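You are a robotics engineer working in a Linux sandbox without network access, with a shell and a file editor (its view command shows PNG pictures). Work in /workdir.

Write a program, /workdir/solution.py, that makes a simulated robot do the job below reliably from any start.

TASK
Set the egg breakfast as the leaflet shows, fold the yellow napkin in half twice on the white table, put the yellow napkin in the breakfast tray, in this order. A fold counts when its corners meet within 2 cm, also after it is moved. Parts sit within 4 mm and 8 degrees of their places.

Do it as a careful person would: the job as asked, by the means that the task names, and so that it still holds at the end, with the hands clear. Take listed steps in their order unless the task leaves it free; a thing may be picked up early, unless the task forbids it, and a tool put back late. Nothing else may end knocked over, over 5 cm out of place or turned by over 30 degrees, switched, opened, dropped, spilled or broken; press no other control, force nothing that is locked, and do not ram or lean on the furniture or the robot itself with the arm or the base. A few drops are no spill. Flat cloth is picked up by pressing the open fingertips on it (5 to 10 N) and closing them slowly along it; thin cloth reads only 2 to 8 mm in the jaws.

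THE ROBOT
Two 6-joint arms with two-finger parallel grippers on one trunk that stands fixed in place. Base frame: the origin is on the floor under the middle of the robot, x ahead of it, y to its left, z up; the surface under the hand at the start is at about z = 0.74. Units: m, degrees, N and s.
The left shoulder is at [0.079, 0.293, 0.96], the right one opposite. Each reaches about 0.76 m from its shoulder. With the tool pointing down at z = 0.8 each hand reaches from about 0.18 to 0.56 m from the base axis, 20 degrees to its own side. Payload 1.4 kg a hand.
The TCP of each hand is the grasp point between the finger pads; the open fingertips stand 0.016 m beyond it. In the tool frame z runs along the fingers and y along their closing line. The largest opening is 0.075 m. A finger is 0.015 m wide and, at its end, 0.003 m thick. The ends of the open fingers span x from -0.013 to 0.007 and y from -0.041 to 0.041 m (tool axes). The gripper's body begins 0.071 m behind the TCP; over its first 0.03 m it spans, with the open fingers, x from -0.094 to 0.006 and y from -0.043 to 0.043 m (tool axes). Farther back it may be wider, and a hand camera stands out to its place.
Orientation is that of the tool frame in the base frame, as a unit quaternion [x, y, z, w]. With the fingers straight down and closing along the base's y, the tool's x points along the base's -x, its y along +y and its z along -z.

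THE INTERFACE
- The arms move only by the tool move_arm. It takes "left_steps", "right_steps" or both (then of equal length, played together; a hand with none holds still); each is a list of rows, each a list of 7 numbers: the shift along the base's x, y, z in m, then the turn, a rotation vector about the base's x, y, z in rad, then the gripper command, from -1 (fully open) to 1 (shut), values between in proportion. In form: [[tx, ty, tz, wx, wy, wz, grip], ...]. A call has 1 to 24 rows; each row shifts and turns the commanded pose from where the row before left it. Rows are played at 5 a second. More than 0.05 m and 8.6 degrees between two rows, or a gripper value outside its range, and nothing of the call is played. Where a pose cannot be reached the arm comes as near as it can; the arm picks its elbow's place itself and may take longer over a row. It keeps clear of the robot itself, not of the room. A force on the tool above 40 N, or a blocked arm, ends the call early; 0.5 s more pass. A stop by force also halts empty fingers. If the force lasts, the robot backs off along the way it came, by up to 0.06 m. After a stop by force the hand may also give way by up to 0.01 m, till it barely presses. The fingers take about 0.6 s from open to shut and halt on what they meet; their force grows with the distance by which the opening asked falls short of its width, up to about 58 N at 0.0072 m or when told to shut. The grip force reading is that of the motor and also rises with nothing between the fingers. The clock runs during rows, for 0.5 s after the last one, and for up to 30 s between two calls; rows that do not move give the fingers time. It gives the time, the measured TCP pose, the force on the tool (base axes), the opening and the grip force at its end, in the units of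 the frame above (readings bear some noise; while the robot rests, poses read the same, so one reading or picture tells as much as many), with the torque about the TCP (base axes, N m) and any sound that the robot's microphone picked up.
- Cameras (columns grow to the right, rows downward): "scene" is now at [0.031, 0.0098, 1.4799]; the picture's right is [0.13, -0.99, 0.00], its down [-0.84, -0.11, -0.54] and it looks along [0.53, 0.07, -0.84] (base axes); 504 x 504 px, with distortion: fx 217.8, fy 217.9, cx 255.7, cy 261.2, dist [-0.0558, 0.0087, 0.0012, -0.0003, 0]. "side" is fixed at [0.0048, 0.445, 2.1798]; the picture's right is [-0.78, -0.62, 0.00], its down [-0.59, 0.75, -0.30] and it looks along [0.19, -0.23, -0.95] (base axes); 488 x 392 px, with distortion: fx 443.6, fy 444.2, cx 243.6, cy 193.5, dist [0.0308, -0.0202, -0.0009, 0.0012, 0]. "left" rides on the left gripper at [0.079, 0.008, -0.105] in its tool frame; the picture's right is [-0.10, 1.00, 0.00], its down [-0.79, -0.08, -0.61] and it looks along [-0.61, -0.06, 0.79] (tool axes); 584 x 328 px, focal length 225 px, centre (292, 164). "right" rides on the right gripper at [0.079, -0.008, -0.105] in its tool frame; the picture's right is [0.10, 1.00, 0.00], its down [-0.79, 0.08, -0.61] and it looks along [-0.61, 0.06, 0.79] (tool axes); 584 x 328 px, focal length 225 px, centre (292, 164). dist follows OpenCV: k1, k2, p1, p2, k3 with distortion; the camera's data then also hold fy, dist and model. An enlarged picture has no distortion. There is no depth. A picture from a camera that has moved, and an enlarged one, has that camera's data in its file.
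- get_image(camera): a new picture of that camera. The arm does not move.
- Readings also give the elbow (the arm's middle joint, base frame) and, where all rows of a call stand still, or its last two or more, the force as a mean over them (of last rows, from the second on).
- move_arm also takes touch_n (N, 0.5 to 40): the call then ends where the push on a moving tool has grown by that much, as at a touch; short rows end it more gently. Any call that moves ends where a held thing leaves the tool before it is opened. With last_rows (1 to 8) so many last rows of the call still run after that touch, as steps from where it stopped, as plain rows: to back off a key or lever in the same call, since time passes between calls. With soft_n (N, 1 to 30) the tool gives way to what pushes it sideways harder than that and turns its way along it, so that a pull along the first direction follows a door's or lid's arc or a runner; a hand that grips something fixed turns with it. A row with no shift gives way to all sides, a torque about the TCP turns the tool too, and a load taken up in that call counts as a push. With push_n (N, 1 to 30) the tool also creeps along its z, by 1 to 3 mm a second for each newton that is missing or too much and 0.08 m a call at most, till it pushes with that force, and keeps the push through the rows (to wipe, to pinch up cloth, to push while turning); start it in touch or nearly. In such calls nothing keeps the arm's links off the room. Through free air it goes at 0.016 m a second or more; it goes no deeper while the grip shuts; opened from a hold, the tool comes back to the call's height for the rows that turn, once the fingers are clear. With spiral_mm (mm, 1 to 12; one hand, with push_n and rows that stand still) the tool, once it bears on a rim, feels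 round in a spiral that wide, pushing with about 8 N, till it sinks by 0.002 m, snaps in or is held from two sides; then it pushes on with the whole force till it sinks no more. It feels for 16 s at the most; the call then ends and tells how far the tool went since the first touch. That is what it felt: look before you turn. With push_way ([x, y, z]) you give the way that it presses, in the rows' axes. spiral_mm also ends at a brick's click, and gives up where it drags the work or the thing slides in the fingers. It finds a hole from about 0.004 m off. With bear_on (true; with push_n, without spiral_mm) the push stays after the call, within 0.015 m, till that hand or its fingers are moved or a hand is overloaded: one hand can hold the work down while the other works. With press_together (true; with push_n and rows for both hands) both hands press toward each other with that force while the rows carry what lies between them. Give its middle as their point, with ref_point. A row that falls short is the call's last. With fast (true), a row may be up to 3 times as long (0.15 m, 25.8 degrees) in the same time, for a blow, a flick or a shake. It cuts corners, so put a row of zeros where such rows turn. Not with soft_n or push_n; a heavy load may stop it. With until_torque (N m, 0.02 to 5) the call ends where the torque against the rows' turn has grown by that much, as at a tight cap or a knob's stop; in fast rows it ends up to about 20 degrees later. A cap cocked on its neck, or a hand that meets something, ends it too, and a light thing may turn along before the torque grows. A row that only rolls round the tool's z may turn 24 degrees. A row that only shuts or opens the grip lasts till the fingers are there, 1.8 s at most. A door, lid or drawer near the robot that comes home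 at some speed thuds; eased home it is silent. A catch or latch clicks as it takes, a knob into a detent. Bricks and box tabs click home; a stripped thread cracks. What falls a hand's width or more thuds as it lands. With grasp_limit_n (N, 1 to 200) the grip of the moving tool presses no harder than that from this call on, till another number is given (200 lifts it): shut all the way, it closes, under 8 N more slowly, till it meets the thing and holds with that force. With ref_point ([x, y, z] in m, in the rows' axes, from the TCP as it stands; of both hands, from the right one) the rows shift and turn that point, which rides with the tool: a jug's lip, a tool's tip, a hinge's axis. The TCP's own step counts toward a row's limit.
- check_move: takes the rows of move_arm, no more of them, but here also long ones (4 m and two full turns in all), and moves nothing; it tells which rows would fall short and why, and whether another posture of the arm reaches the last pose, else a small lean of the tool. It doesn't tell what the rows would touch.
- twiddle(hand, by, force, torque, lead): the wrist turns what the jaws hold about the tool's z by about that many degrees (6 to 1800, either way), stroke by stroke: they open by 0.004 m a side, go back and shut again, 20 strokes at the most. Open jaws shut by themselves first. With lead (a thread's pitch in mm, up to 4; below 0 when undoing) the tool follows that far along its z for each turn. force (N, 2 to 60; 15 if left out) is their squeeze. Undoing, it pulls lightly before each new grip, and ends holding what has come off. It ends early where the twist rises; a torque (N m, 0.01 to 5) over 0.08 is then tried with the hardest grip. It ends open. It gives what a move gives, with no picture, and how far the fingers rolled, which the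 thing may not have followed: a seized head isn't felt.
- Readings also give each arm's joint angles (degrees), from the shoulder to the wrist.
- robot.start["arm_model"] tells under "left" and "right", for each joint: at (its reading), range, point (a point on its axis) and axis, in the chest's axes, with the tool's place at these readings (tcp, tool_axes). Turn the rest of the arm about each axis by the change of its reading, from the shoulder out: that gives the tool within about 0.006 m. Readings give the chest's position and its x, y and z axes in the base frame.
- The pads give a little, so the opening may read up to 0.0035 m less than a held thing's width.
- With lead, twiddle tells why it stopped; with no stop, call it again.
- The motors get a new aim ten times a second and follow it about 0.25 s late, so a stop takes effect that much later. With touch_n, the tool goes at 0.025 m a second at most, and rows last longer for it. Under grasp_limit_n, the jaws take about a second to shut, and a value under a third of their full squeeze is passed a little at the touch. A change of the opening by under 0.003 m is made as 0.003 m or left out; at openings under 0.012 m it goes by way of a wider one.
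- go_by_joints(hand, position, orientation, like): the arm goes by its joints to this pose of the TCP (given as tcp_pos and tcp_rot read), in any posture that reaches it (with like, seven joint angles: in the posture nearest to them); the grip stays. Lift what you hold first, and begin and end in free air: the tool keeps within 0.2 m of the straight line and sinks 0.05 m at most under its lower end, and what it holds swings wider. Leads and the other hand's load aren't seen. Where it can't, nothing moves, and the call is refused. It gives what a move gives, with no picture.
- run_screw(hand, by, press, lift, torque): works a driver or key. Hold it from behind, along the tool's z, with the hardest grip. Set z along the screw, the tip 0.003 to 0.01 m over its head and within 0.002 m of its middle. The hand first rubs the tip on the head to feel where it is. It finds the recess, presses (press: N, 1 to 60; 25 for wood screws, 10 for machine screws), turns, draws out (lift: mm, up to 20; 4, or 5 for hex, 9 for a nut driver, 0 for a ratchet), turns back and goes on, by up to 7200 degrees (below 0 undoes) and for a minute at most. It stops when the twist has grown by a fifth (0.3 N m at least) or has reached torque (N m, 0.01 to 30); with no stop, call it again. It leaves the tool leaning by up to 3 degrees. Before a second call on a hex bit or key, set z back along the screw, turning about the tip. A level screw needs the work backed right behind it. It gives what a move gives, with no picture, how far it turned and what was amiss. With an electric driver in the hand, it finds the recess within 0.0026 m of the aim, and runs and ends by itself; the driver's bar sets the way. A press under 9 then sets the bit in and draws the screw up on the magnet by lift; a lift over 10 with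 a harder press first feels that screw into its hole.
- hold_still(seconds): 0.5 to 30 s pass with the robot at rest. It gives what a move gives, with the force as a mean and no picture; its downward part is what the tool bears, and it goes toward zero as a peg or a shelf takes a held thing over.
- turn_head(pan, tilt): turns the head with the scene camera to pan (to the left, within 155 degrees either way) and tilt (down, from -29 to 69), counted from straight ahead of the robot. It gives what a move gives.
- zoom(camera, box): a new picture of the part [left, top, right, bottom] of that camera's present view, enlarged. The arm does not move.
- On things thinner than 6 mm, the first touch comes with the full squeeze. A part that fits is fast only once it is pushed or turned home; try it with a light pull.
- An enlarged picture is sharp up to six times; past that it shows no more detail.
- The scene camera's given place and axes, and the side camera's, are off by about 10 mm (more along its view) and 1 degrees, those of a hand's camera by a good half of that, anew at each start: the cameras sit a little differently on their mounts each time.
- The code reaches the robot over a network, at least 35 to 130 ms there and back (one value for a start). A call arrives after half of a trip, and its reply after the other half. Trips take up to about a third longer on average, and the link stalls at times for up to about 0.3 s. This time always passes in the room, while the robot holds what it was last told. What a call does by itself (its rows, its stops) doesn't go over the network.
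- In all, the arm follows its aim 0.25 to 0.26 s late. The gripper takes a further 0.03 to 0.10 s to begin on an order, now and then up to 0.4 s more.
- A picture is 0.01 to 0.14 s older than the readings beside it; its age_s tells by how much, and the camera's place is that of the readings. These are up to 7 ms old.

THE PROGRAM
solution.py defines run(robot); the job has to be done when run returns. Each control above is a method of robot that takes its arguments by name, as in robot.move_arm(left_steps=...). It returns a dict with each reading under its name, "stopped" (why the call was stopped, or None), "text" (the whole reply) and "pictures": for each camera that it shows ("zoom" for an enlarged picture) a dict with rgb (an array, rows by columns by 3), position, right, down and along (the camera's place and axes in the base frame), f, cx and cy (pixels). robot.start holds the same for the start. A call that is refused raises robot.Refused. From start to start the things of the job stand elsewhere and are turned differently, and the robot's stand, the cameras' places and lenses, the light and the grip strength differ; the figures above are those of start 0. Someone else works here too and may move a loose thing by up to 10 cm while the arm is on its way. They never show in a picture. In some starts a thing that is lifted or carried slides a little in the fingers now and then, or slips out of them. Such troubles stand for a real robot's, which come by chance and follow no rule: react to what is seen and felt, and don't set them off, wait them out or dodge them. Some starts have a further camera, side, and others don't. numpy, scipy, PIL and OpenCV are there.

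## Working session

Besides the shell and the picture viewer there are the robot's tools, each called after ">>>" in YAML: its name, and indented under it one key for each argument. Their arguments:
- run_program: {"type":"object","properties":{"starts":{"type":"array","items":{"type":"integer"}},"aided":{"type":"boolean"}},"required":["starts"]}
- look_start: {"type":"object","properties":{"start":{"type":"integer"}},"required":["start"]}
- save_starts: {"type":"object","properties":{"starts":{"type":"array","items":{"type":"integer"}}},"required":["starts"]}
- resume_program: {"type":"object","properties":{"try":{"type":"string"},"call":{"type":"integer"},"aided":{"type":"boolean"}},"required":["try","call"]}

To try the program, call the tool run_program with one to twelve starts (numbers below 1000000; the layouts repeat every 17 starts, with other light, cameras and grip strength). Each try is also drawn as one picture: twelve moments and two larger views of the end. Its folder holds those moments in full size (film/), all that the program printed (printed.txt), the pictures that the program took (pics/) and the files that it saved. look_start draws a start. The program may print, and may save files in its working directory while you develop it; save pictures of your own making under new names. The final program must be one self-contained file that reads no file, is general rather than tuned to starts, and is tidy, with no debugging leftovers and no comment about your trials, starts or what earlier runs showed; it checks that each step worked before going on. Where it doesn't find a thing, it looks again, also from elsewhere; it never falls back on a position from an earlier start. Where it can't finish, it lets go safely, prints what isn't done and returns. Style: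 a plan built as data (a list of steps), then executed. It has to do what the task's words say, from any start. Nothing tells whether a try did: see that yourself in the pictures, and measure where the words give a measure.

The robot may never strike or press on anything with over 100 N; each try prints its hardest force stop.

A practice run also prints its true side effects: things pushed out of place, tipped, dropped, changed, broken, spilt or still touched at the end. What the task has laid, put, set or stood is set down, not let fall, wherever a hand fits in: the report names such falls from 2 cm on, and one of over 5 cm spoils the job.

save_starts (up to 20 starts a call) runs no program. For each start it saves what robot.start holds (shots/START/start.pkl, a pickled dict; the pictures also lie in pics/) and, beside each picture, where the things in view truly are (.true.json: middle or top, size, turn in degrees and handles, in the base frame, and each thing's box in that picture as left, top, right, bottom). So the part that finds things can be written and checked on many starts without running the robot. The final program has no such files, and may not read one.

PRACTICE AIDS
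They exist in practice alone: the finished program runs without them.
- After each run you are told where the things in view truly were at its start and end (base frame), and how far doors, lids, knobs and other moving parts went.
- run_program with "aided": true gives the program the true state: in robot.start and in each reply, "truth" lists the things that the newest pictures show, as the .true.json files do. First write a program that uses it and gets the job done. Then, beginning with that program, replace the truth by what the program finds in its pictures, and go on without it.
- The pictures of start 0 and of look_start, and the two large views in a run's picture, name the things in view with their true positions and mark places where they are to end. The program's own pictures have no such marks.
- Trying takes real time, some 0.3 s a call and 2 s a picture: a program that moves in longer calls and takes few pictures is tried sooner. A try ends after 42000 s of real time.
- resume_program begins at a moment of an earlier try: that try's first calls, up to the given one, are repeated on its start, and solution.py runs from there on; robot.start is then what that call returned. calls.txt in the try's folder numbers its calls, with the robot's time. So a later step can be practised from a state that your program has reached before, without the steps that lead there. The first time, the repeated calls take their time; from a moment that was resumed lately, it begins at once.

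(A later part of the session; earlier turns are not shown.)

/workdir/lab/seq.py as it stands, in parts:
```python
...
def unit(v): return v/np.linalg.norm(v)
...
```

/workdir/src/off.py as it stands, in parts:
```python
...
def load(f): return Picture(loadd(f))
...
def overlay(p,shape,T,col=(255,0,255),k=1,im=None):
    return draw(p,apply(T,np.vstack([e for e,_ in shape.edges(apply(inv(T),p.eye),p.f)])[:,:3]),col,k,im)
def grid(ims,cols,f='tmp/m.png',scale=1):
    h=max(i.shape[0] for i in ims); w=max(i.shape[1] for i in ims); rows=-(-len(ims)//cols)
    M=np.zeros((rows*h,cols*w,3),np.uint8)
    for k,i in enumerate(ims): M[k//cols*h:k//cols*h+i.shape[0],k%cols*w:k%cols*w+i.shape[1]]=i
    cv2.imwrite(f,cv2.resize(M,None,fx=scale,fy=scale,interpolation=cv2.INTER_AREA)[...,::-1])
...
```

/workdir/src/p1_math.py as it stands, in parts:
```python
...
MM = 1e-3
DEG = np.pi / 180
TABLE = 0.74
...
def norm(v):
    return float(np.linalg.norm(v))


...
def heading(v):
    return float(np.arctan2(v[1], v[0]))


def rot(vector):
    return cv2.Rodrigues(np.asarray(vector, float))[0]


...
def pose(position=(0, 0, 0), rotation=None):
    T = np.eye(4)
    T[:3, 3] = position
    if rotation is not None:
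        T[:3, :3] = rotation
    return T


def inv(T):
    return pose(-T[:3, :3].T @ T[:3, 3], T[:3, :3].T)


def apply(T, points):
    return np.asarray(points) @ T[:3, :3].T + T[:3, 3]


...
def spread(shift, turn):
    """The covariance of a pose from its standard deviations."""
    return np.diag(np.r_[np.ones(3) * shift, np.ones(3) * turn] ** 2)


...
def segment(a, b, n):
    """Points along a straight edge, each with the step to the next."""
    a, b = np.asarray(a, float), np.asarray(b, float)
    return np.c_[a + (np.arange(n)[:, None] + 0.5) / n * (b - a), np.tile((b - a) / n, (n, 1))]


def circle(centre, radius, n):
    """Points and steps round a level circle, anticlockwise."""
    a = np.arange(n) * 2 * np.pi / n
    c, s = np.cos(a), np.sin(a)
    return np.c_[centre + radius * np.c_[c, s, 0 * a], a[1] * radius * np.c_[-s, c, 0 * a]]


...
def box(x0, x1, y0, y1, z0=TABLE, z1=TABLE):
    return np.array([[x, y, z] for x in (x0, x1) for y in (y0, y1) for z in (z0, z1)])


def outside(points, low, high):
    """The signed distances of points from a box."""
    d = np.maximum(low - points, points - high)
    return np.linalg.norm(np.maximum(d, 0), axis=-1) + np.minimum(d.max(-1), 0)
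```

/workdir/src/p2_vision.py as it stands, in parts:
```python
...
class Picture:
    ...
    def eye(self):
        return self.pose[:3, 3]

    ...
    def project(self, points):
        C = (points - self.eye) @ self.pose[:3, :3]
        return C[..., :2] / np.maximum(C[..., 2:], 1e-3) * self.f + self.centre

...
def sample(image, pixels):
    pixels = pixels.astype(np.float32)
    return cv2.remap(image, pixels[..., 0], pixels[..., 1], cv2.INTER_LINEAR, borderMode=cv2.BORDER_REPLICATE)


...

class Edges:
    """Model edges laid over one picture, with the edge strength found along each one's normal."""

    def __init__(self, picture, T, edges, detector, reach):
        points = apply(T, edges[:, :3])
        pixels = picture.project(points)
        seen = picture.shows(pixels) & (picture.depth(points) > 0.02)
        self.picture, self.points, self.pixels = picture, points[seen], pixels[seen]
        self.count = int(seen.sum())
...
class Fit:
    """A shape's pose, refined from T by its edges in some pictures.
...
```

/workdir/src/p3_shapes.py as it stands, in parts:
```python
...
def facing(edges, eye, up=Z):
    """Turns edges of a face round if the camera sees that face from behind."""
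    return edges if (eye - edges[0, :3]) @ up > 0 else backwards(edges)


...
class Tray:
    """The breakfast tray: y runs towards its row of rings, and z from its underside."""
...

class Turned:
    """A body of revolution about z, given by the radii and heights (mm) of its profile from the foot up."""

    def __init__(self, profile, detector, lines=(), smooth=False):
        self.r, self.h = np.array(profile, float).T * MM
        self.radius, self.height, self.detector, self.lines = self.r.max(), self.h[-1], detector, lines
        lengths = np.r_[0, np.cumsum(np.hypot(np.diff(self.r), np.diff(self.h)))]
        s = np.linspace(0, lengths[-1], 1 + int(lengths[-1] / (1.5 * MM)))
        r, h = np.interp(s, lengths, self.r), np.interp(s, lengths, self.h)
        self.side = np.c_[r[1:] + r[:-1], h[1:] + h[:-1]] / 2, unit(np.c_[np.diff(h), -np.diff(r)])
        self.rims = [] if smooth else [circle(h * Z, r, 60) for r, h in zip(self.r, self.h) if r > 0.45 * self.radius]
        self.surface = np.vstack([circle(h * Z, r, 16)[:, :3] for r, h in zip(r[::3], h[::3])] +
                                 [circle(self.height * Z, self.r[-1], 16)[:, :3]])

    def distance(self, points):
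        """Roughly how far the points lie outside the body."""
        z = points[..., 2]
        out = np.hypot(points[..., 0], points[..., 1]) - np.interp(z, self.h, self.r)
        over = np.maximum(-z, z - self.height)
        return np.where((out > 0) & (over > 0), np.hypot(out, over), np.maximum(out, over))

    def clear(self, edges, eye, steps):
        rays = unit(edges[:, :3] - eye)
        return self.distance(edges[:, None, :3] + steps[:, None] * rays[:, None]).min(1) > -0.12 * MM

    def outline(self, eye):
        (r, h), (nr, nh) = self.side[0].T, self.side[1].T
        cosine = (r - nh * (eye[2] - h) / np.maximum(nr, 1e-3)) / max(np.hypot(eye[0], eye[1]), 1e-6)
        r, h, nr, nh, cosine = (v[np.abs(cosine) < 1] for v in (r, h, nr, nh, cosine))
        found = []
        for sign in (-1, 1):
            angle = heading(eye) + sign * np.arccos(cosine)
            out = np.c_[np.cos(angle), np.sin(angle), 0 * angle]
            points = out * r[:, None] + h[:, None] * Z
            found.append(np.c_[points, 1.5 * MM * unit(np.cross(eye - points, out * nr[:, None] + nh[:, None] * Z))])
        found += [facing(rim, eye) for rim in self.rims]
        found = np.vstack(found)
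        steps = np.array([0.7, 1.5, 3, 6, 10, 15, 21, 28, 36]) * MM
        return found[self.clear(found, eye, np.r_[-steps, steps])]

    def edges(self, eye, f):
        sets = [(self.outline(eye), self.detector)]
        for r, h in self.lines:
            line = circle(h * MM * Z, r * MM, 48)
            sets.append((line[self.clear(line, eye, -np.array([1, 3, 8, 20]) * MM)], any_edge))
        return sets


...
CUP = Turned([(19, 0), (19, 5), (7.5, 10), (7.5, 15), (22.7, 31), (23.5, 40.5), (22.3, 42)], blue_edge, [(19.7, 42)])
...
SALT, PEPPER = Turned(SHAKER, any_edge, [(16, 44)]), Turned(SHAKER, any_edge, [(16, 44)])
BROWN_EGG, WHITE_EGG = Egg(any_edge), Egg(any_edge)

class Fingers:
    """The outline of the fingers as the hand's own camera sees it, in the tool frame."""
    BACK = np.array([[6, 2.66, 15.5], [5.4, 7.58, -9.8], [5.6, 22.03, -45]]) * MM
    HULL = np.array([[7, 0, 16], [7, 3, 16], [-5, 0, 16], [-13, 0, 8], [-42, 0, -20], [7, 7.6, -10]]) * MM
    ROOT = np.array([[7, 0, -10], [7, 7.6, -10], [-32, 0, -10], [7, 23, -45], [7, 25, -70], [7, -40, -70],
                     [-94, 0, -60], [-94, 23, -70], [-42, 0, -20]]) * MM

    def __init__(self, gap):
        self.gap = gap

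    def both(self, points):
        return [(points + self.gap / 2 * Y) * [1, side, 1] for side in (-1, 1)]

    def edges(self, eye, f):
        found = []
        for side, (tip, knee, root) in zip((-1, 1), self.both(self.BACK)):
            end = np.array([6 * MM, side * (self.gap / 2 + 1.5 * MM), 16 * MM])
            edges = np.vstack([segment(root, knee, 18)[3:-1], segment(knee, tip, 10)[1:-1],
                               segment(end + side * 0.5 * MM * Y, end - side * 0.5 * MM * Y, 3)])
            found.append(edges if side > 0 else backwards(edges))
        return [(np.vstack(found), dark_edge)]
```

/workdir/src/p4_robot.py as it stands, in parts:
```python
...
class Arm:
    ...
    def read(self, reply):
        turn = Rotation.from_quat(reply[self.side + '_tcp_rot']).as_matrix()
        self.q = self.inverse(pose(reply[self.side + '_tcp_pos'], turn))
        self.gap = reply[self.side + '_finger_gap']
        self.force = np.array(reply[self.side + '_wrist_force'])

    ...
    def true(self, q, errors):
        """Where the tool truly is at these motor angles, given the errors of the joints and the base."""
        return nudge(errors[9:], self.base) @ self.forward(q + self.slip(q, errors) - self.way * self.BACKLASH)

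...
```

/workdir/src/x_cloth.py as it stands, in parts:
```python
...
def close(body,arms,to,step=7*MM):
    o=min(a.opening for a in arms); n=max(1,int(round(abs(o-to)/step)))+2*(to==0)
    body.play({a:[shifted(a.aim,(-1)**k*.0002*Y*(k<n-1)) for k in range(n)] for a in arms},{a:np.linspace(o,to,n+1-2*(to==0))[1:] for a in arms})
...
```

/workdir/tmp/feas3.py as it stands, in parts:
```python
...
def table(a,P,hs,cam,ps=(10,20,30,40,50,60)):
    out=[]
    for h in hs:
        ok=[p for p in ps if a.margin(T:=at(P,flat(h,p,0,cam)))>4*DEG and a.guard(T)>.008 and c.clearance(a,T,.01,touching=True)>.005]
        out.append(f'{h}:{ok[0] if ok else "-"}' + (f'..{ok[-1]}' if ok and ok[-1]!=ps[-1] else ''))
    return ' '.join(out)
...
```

View /workdir/tmp/m.png

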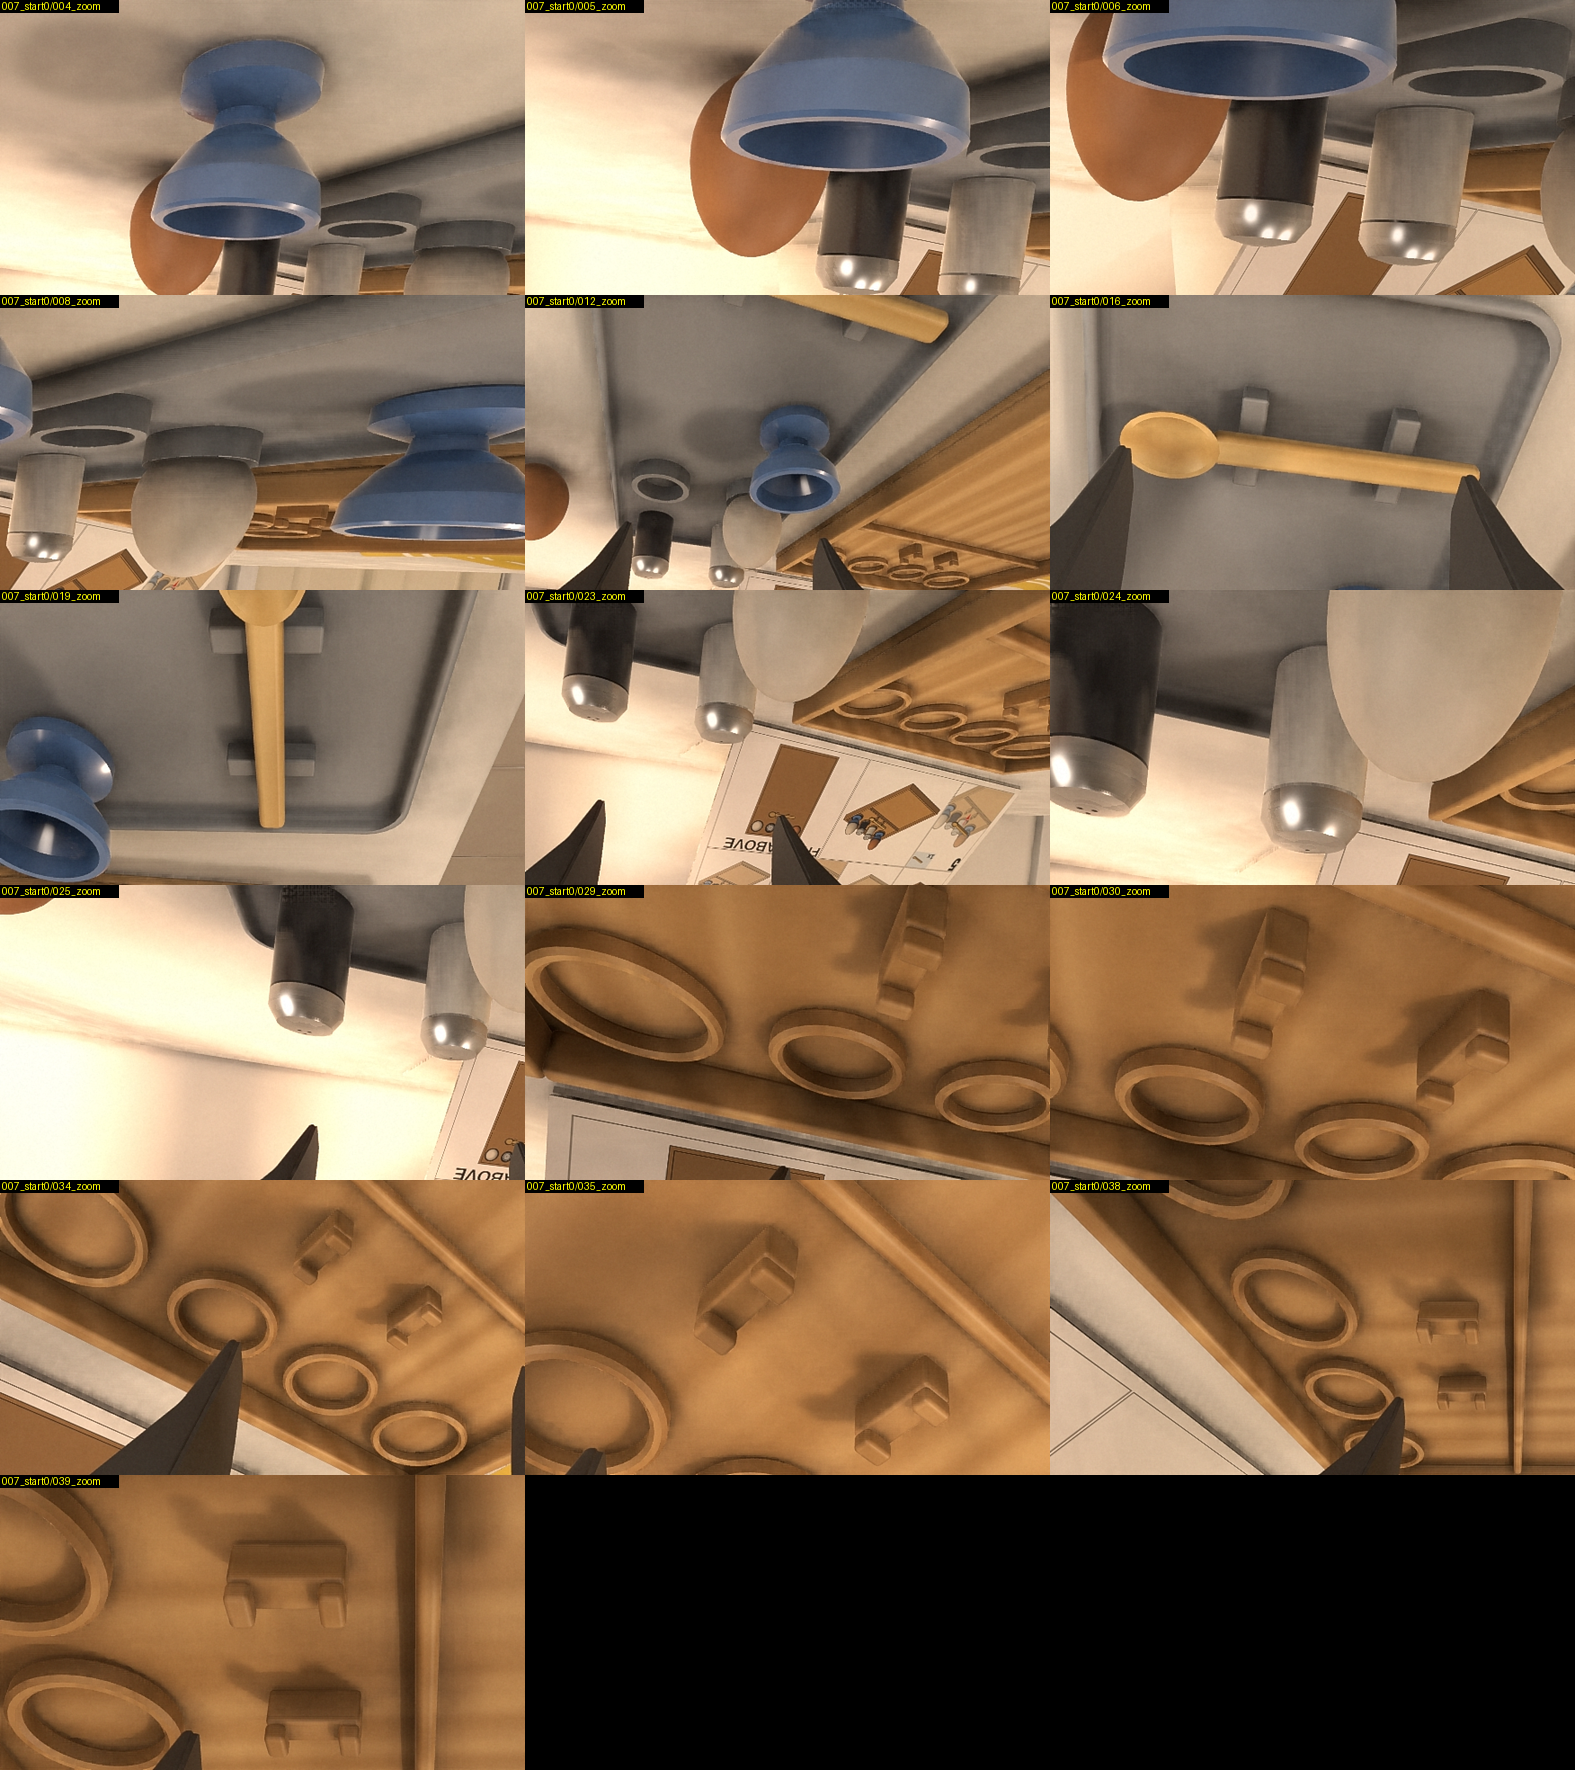

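```bash
cd /workdir && cat tmp/sf2.py | head -40; cat tmp/sp.py | head -30; python3 - <<'E'
import pickle
d=pickle.load(open('tmp/close.pkl','rb')); print(type(d), list(d)[:30] if isinstance(d,dict) else len(d))
k=list(d)[0]; print(d[k] if isinstance(d,dict) else d[0])
import json
tr=json.load(open('shots/0/pics/000_scene.true.json')); tr=tr if isinstance(tr,list) else tr['things']
for t in tr:
    if 'egg' in t['name'] or 'shaker' in t['name']: print({k:v for k,v in t.items() if k!='box'})
E
```

```text
exec(open('tmp/sf.py').read().split("print('     w l")[0])
th0=[120,172,22,2,-.3,133,11.5,84,27,19.9,23.5,16.9,20.5]; sd=[.02,.02,.02,1,.5,1,1,1,1,1,1,1,1]
print('     w l H rho low ry rt xo xi rio roo rii roi')
V=[[[mkpic(o)],np.eye(4)] for o in O if o['side']]; shapefit(V,lambda *a:model(*a,rings=False),th0,[.02,1,1,1,1]+[.01]*8)
Tray.RING_Y=133*MM
V=[]
T=pose([.46,-.02,TABLE],rot(-96*DEG*Z))
for full,zs in ((28,(29,30)),(33,(34,35)),(37,(38,39))):
    ps=[load(glob.glob(f'runs/007_start0/pics/{k:03d}_*.png')[0]) for k in (full,*zs)]
    f=Fit(Tray(False),ps[:1],T,spread(.02,.05),30*MM); f=Fit(Tray(),ps,f.pose,spread(.005,.02),4*MM); V.append([ps,f.pose]); print(f.support)
sd[3]=.3
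print('close'); th=shapefit(V,model,th0,sd,(5,3,2,2,1.5,1.5))
V2=[[[mkpic(o)],np.eye(4)] for o in O if not o['side']]
print('scene'); shapefit(V2,model,th0,sd,(2,1.5,1.5))
print('both'); th=shapefit(V+V2,model,th,sd,(2,1.5,1.5))
pickle.dump([v[1] for v in V],open('tmp/close.pkl','wb'))
class S:
    def edges(s,eye): return model(th,eye,th)
grid([overlay(v[0][1],S(),v[1],(0,255,255),2) for v in V]+[overlay(V2[0][0][0],S(),V2[0][1],(0,255,255),3)[:656,150:1318]],2,scale=.8)
exec(open('src/off.py').read())
ims=[]
for d,k,n in (('runs/010_start6',28,'039'),('runs/010_start0',27,'039'),('runs/010_start5',29,'040'),('runs/010_start5',44,'060')):
    L=pickle.load(open(d+'/log.pkl','rb')); s=dict(L[0][2]); s['pictures']={c:dict(v,rgb=np.zeros((4,4,3),np.uint8)) for c,v in s['pictures'].items()}
    class R: start=s
    c=Cell(R); p=load(f'{d}/pics/{n}_zoom.png'); im=p.rgb.copy()
    for a in c.body.arms:
        a.read(L[k][2]); a.goal=a.q; C,r=a.spheres(a.pose,0)
        for u,rr in zip(p.project(C),r*p.f/p.depth(C)): cv2.circle(im,tuple(int(v) for v in u),int(rr),(255,0,255),1)
    print(c.apart({},0)); ims.append(im)
grid(ims,2,scale=1.1)
<class 'list'> 3
[[-0.16482134  0.98525808 -0.04583057  0.46782061]
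 [-0.98527295 -0.16661194 -0.03844059 -0.00478379]
 [-0.04550983  0.03881979  0.99820934  0.74263316]
 [ 0.          0.          0.          1.        ]]
{'name': 'egg cup', 'centre': [0.412, -0.222, 0.765], 'size': [0.047, 0.047, 0.042], 'yaw': -91.0, 'tilt': 0, 'foot_top_z': [0.744, 0.786]}
{'name': 'brown boiled egg', 'centre': [0.511, -0.377, 0.768], 'size': [0.042, 0.042, 0.057], 'yaw': -163.0, 'tilt': 0, 'foot_top_z': [0.74, 0.797]}
{'name': 'egg cup', 'centre': [0.43, -0.41, 0.761], 'size': [0.047, 0.047, 0.042], 'yaw': 118.0, 'tilt': 0, 'foot_top_z': [0.74, 0.782]}
{'name': 'white boiled egg', 'centre': [0.487, -0.223, 0.776], 'size': [0.042, 0.042, 0.057], 'yaw': -91.0, 'tilt': 0, 'foot_top_z': [0.748, 0.804]}
{'name': 'salt shaker', 'centre': [0.562, -0.225, 0.772], 'size': [0.032, 0.032, 0.056], 'yaw': -91.0, 'tilt': 0, 'foot_top_z': [0.744, 0.8]}
{'name': 'pepper shaker', 'centre': [0.561, -0.292, 0.772], 'size': [0.032, 0.032, 0.056], 'yaw': -91.0, 'tilt': 0, 'foot_top_z': [0.744, 0.8]}
{'name': 'wooden egg spoon', 'centre': [0.331, -0.255, 0.756], 'size': [0.113, 0.023, 0.007], 'yaw': -91.0, 'tilt': 0, 'foot_top_z': [0.753, 0.76]}
{'name': 'egg cup tray', 'centre': [0.436, -0.257, 0.748], 'size': [0.138, 0.32, 0.016], 'yaw': -91.0, 'tilt': 0, 'foot_top_z': [0.74, 0.756]}
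```

```bash
cd /workdir && cat > tmp/s1.py <<'E'
exec(open('src/off.py').read())
def P(k): return load(glob.glob(f'runs/007_start0/pics/{k:03d}_*.png')[0])
ims=[]
def crop(p,im,k,c,w=190,h=190):
    u=((p.project(c)+.5)*k).astype(int); im=np.pad(im,((h,h),(w,w),(0,0))); return im[max(u[1],0):u[1]+2*h,max(u[0],0):u[0]+2*w][::-1,::-1]
for ks,shape,foot,k in (((4,),CUP,[.43,-.41,.74],1.6),((12,),CUP,[.412,-.222,.744],2.6),((19,),CUP,[.412,-.222,.744],1.7),((6,),SALT,[.562,-.225,.744],1.8),((6,),PEPPER,[.561,-.292,.744],1.8),((23,),PEPPER,[.561,-.292,.744],2.2),((8,),WHITE_EGG,[.487,-.223,.748],1.8),((5,),BROWN_EGG,[.511,-.377,.74],1.4)):
    ps=[P(j) for j in ks]; T=pose(foot); f=Fit(shape,ps,T,spread(.015,.05),24*MM,pivot=T[:3,3]+.025*Z); f=Fit(shape,ps,f.pose,spread(.005,.05),3*MM,pivot=T[:3,3]+.025*Z)
    print(ks,round(f.support,2),np.round((f.pose[:3,3]-foot)*1e3,1),np.round(f.pose[:3,2]/DEG,1)[:2])
    ims.append(crop(ps[0],overlay(ps[0],shape,f.pose,(255,0,255),k),k,apply(f.pose,shape.height/2*Z)))
grid(ims,4)
E
python3 tmp/s1.py
```

```text
(4,) 0.63 [ 6.1 -2.2  3.7] [-0.3 -0.9]
(12,) 0.73 [13.4  2.1  3.9] [-1.8 -0.6]
(19,) 0.61 [ 0.2 -1.4  1.1] [-0.3 -1. ]
(6,) 0.29 [-22.4 -11.3  -0.7] [ 1.9 -2.1]
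(6,) 0.41 [-25.8 -32.8   7.5] [ 0.6 -1.5]
(23,) 0.76 [10.4  3.5  5.1] [-5.8 -1.6]
(8,) 0.52 [  7.7 -13.6   7.1] [-0.8 -0. ]
(5,) 0.4 [ 4.4 -6.9  5.1] [-4.4 -3.6]
```

View /workdir/tmp/m.png

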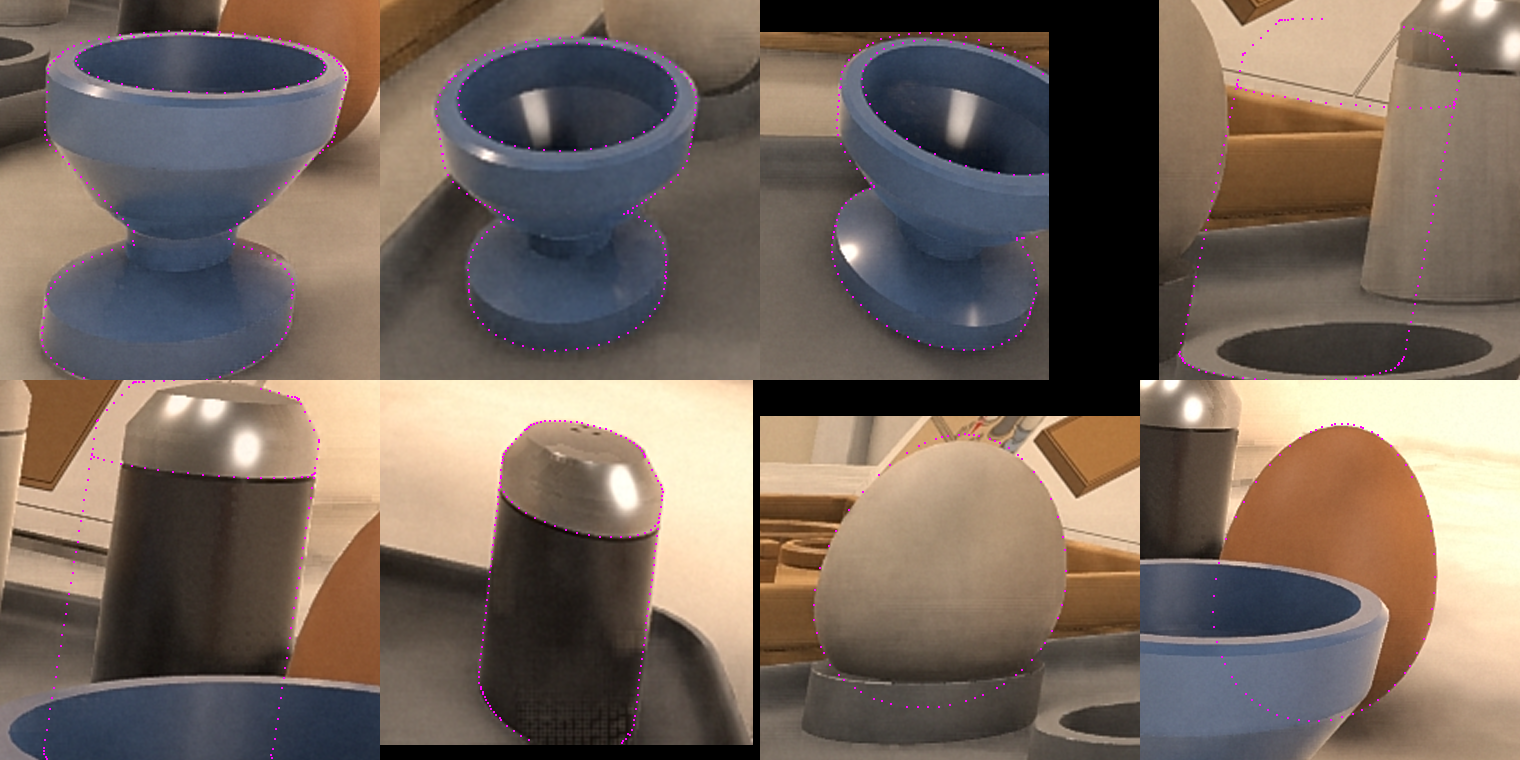

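```bash
cd /workdir && cat > tmp/s2.py <<'E'
exec(open('src/off.py').read())
def P(k): return load(glob.glob(f'runs/007_start0/pics/{k:03d}_*.png')[0])
ims=[cv2.resize(P(16).rgb[90:260,50:500][::-1,::-1],None,fx=3,fy=3,interpolation=cv2.INTER_CUBIC),cv2.resize(np.ascontiguousarray(np.rot90(P(19).rgb[0:290,190:360])),None,fx=3,fy=3,interpolation=cv2.INTER_CUBIC)]
a=cv2.imread('runs/008_start3/pics/008_zoom.png')[...,::-1]
ims[1]=np.hstack([ims[1],cv2.resize(a[265:322,292:362],None,fx=9,fy=9,interpolation=cv2.INTER_CUBIC)[:510]])
grid(ims,1)
E
python3 tmp/s2.py
```

```text
(no output)
```

View /workdir/tmp/m.png

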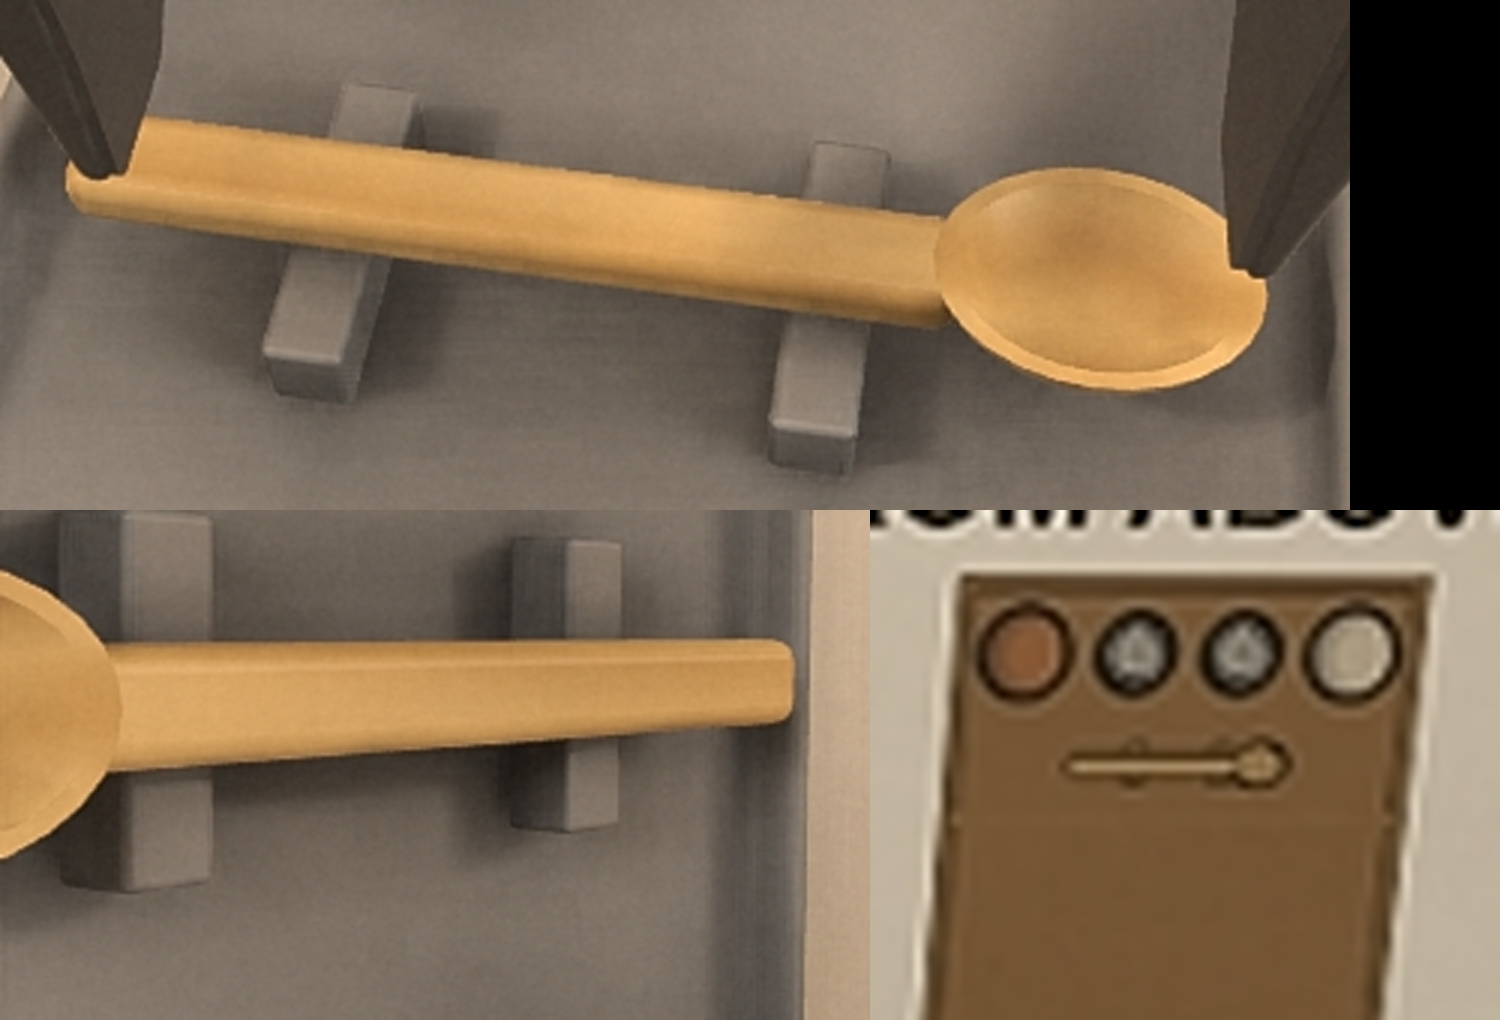

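```bash
cd /workdir
mkdir -p old && cp src/p*.py old/ && python3 - <<'E'
s=open('src/p3_shapes.py').read()
a=s.index('class Turned:'); b=s.index('class Fingers:')
new='''class Turned:
    """A body of revolution about z, given by the radii and heights (mm) of its profile from the foot up.

    It is gripped at the height `waist`.  `lines` are circles that show on it, and `colour` tells which
    tints belong to it.
    """
    SPINS = np.arange(24) * 15 * DEG
    TILTS = np.array([0, 10, 20, 28, 35, 41, 46, 51, 56, 61, 75, 90, 105]) * DEG

    def __init__(self, profile, waist, detector, colour, lines=()):
        self.r, self.h = np.array(profile, float).T * MM
        self.radius, self.height, self.width = self.r.max(), self.h[-1], 2 * self.r.max()
        self.middle, self.waist = self.height / 2 * Z, waist * MM * Z
        self.detector, self.colour, self.lines = detector, colour, lines
        lengths = np.r_[0, np.cumsum(np.hypot(np.diff(self.r), np.diff(self.h)))]
        s = np.linspace(0, lengths[-1], 1 + int(lengths[-1] / (1.5 * MM)))
        r, h = np.interp(s, lengths, self.r), np.interp(s, lengths, self.h)
        self.side = np.c_[r[1:] + r[:-1], h[1:] + h[:-1]] / 2, unit(np.c_[np.diff(h), -np.diff(r)])
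        self.surface = np.vstack([circle(h * Z, r, 16)[:, :3] for r, h in zip(np.r_[r[::3], r[-1]], np.r_[h[::3], h[-1]])])
        self.core = self.waist + 0.55 * self.radius * np.vstack([np.eye(3), -np.eye(3), np.zeros(3)])

    def stances(self):
        """The ways it may rest over the origin: upright, or lying with its top to any side."""
        lying = [rot(turn * Z) @ rot(np.pi / 2 * Y) for turn in np.arange(12) * np.pi / 6]
        return [pose()] + [pose(self.radius * Z - R @ self.middle, R) for R in lying]

    def distance(self, points):
        """Roughly how far the points lie outside the body."""
        z = points[..., 2]
        out = np.hypot(points[..., 0], points[..., 1]) - np.interp(z, self.h, self.r)
        over = np.maximum(-z, z - self.height)
        return np.where((out > 0) & (over > 0), np.hypot(out, over), np.maximum(out, over))

    def clear(self, edges, eye, steps):
        rays = unit(edges[:, :3] - eye)
        return self.distance(edges[:, None, :3] + steps[:, None] * rays[:, None]).min(1) > -0.12 * MM

    def outline(self, eye):
        (r, h), (nr, nh) = self.side[0].T, self.side[1].T
        cosine = (r - nh * (eye[2] - h) / np.maximum(nr, 1e-3)) / max(np.hypot(eye[0], eye[1]), 1e-6)
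        r, h, nr, nh, cosine = (v[np.abs(cosine) < 1] for v in (r, h, nr, nh, cosine))
        found = [facing(circle(h * Z, r, 60), eye) for r, h in zip(self.r, self.h) if r > 0.45 * self.radius]
        for sign in (-1, 1):
            angle = heading(eye) + sign * np.arccos(cosine)
            out = np.c_[np.cos(angle), np.sin(angle), 0 * angle]
            points = out * r[:, None] + h[:, None] * Z
            found.append(np.c_[points, 1.5 * MM * unit(np.cross(eye - points, out * nr[:, None] + nh[:, None] * Z))])
        found = np.vstack(found)
        steps = np.array([0.7, 1.5, 3, 6, 10, 15, 21, 28, 36]) * MM
        return found[self.clear(found, eye, np.r_[-steps, steps])]

    def edges(self, eye, f):
        sets = [(self.outline(eye), self.detector)]
        for r, h in self.lines:
            line = circle(h * MM * Z, r * MM, 48)
            sets.append((line[self.clear(line, eye, -np.array([1, 3, 8, 20]) * MM)], any_edge))
        return sets


class Egg(Turned):
    def __init__(self, detector, colour):
        a = np.linspace(-np.pi / 2, np.pi / 2, 61)
        r = np.cos(a) * (1 - 0.15 * np.sin(a))
        super().__init__(np.c_[21 * r / r.max(), 28.5 * (1 + np.sin(a))], 24.5, detector, colour)

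    def outline(self, eye):
        """Points spread evenly round the outline, found as the hull of the surface seen from the eye."""
        view = unit(eye - self.middle)
        across = unit(np.cross(view, Z + 1e-3 * X))
        angles = np.arange(64) * np.pi / 32
        ways = np.cos(angles)[:, None] * across + np.sin(angles)[:, None] * np.cross(view, across)
        normals = unit(ways + view * self.radius / norm(eye - self.middle))
        level = np.hypot(normals[:, 0], normals[:, 1])
        k = (level[:, None] * self.r + normals[:, 2:] * self.h).argmax(1)
        points = np.c_[unit(normals[:, :2]) * self.r[k, None], self.h[k]]
        return np.c_[points, 2.3 * MM * unit(np.cross(eye - points, normals))]


class Spoon:
    """The egg spoon: x runs from its middle towards the bowl, and z from the handle's underside."""
    END, NECK, HALF, ROUND = -56.5 * MM, 24 * MM, np.array([0, 4.5, 3]) * MM, 1.5 * MM
    BOWL, BOWL_HALF = np.array([41, 0, 6.6]) * MM, np.array([15.5, 11.5, 1]) * MM
    width, radius, middle, waist = 9 * MM, 12 * MM, 3 * MM * Z, 3 * MM * Z

    def __init__(self, colour):
        self.colour = colour
        self.rim = circle(np.zeros(3), 1, 40) * np.tile(self.BOWL_HALF, 2) + np.r_[self.BOWL, 0, 0, 0]
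        self.core = np.array([[x, 0, 5] for x in (-48, -32, -16, 0, 16, 34, 46)]) * MM
        self.surface = np.vstack([self.rim[::4, :3]] + [box(x, x + 20 * MM, -4.5 * MM, 4.5 * MM, 0, 6 * MM)
                                                        for x in (self.END, -10 * MM)])

    def stances(self):
        return [pose(rotation=rot(turn * Z)) for turn in np.arange(72) * 5 * DEG]

    def distance(self, points):
        return np.minimum(outside(points, [self.END, -self.HALF[1], 0], [self.NECK, self.HALF[1], 2 * self.HALF[2]]),
                          outside(points, self.BOWL * X - self.BOWL_HALF, self.BOWL + self.BOWL_HALF))

    def edges(self, eye, f):
        found = [self.rim[(self.rim[:, 0] > self.NECK + 5 * MM)]]
        for way in (X, -X):
            out = unit(np.cross(way, eye - self.middle))
            at = self.middle + np.sign(out) * (self.HALF - self.ROUND) * [0, 1, 1] + self.ROUND * out
            ends = [at + (self.END + 2 * MM) * X, at + (self.NECK - 2 * MM) * X]
            found.append(segment(*ends[::int(way[0])], 32))
        top = self.END * X + (self.middle + np.sign(eye[0] - self.END) * (self.HALF - 0.5 * MM) * Z)
        found.append(segment(top + 3 * MM * Y, top - 3 * MM * Y, 4))
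        return [(np.vstack(found), warm_edge)]


class Sunk:
    """A shape of which only the part above a height can be seen."""

    def __init__(self, shape, depth):
        self.shape, self.depth = shape, depth

    def edges(self, eye, f):
        return [(edges[edges[:, 2] > self.depth], detector) for edges, detector in self.shape.edges(eye, f)]


TRAY = Tray()
CUP = Turned([(19, 0), (19, 5), (7.5, 10), (7.5, 15), (22.7, 31), (23.5, 40.5), (22.3, 42)], 36, blue_edge, is_blue,
             [(19.7, 42)])
SHAKER = [(15.5, 0), (16, 0.7), (16, 49), (12, 55), (6, 56)]
SALT, PEPPER = Turned(SHAKER, 36, any_edge, is_pale, [(16, 44)]), Turned(SHAKER, 36, any_edge, is_dark, [(16, 44)])
BROWN_EGG, WHITE_EGG = Egg(any_edge, is_brown), Egg(any_edge, is_pale)
SPOON = Spoon(is_golden)


'''
open('src/p3_shapes.py','w').write(s[:a]+new+s[b:])
s=open('src/p2_vision.py').read()
a=s.index('class Edges:')
s=s[:a]+'''# A tint is a pixel's channels less those of the white table.

def redness(tint):
    return tint[..., 2] - 0.17 * tint[..., 1]


def is_blue(tint):
    return tint[..., 1] < -0.3


def is_brown(tint):
    return (tint[..., 1] > 0.35) & (redness(tint) > 0.14)


def is_golden(tint):
    return (tint[..., 1] > 0.4) & (redness(tint) < 0.14)


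def is_wood(tint):
    return (tint[..., 1] > 0.3) & (redness(tint) > 0.05)


def is_dark(tint):
    return (np.abs(tint[..., 1]) < 0.3) & (tint[..., 0] < -0.8)


def is_pale(tint):
    return (np.abs(tint[..., 1]) < 0.25) & (tint[..., 0] > -0.7)


'''+s[a:]
open('src/p2_vision.py','w').write(s)
E
cat > tmp/d8.py <<'E'
exec(open('src/off.py').read())
def truth(i):
    tr=json.load(open(f'shots/{i}/pics/000_scene.true.json')); return tr if isinstance(tr,list) else tr['things']
def true_pose(t): return pose([t['centre'][0],t['centre'][1],TABLE],rot(t['yaw']*DEG*Z))
SH={'egg cup':CUP,'brown boiled egg':BROWN_EGG,'white boiled egg':WHITE_EGG,'salt shaker':SALT,'pepper shaker':PEPPER,'wooden egg spoon':SPOON}
def scene(i):
    d=f'runs/008_start{i}/pics/'; w,t,p=[load(d+f'00{k}_zoom.png') for k in (4,5,6)]; T=true_pose([x for x in truth(i) if x['name']=='breakfast tray'][0])
    f=Fit(TRAY,[t],T,spread(.015,.02),30*MM); C=T@inv(f.pose)
    for q in (w,t,p): q.pose=C@q.pose
    return w,t,p
E
cat > tmp/s3.py <<'E'
exec(open('tmp/d8.py').read())
for i in range(6):
    w,t,p=scene(i); ch=p.channels[::4,::4].reshape(-1,3); k=ch[:,0]>np.percentile(ch[:,0],50); white=np.median(ch[k],0); out=[]
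    for x in truth(i):
        if x['name'] in SH:
            s=SH[x['name']]; R=rot(x['yaw']*DEG*Z); T=pose(x['centre']-R@s.middle,R); c=sample(p.channels,p.project(apply(T,s.core))[None])[0]-white
            m=np.median(c,0); out.append(f"{x['name'][:5]} {m[0]:.2f} {m[1]:.2f} r{redness(m):.2f} {s.colour(c).mean():.1f}|")
    print(i,white,*out)
E
python3 tmp/s3.py
```

```text
0 [5.39 0.23 0.09] egg c -1.01 -0.50 r-0.10 1.0| brown -0.71 0.63 r0.21 1.0| egg c -1.26 -0.62 r-0.16 1.0| white -0.23 0.05 r0.01 1.0| salt  -0.67 -0.00 r0.00 0.6| peppe -0.74 -0.08 r0.00 0.4| woode -0.37 0.46 r0.06 1.0|
1 [5.   0.18 0.05] egg c -0.67 -0.52 r-0.12 1.0| brown -0.47 0.63 r0.21 1.0| egg c -0.84 -0.66 r-0.18 1.0| white -0.13 0.07 r0.02 1.0| salt  -0.52 -0.00 r0.00 1.0| peppe -0.50 -0.00 r0.01 0.0| woode -0.08 0.44 r0.06 0.7|
2 [5.25 0.22 0.08] egg c -0.83 -0.70 r-0.19 1.0| brown -0.48 0.62 r0.19 1.0| egg c -0.82 -0.67 r-0.18 1.0| white 0.02 0.06 r0.02 1.0| salt  -0.42 0.05 r0.02 1.0| peppe -0.49 -0.01 r0.01 0.0| woode -0.22 0.44 r0.06 0.7|
3 [5.13 0.16 0.05] egg c -0.81 -0.55 r-0.13 1.0| brown -0.51 0.67 r0.21 1.0| egg c -0.84 -0.68 r-0.18 1.0| white -0.06 0.08 r0.02 1.0| salt  -0.55 0.01 r0.00 1.0| peppe -0.58 -0.08 r-0.01 0.0| woode -0.17 0.50 r0.07 1.0|
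4 [5.08 0.13 0.02] egg c -0.97 -0.64 r-0.16 1.0| brown -0.55 0.64 r0.21 1.0| egg c -1.08 -0.64 r-0.18 1.0| white -0.03 0.08 r0.02 1.0| salt  -0.26 0.00 r0.01 1.0| peppe -0.46 -0.03 r0.00 0.0| woode -0.24 0.47 r0.06 1.0|
5 [5.23 0.08 0.01] egg c -0.92 -0.70 r-0.18 1.0| brown -0.46 0.60 r0.18 1.0| egg c -0.94 -0.68 r-0.16 1.0| white -0.04 0.05 r0.02 1.0| salt  -0.56 0.03 r0.02 1.0| peppe -0.52 -0.03 r-0.00 0.0| woode -0.47 0.50 r0.08 1.0|
```

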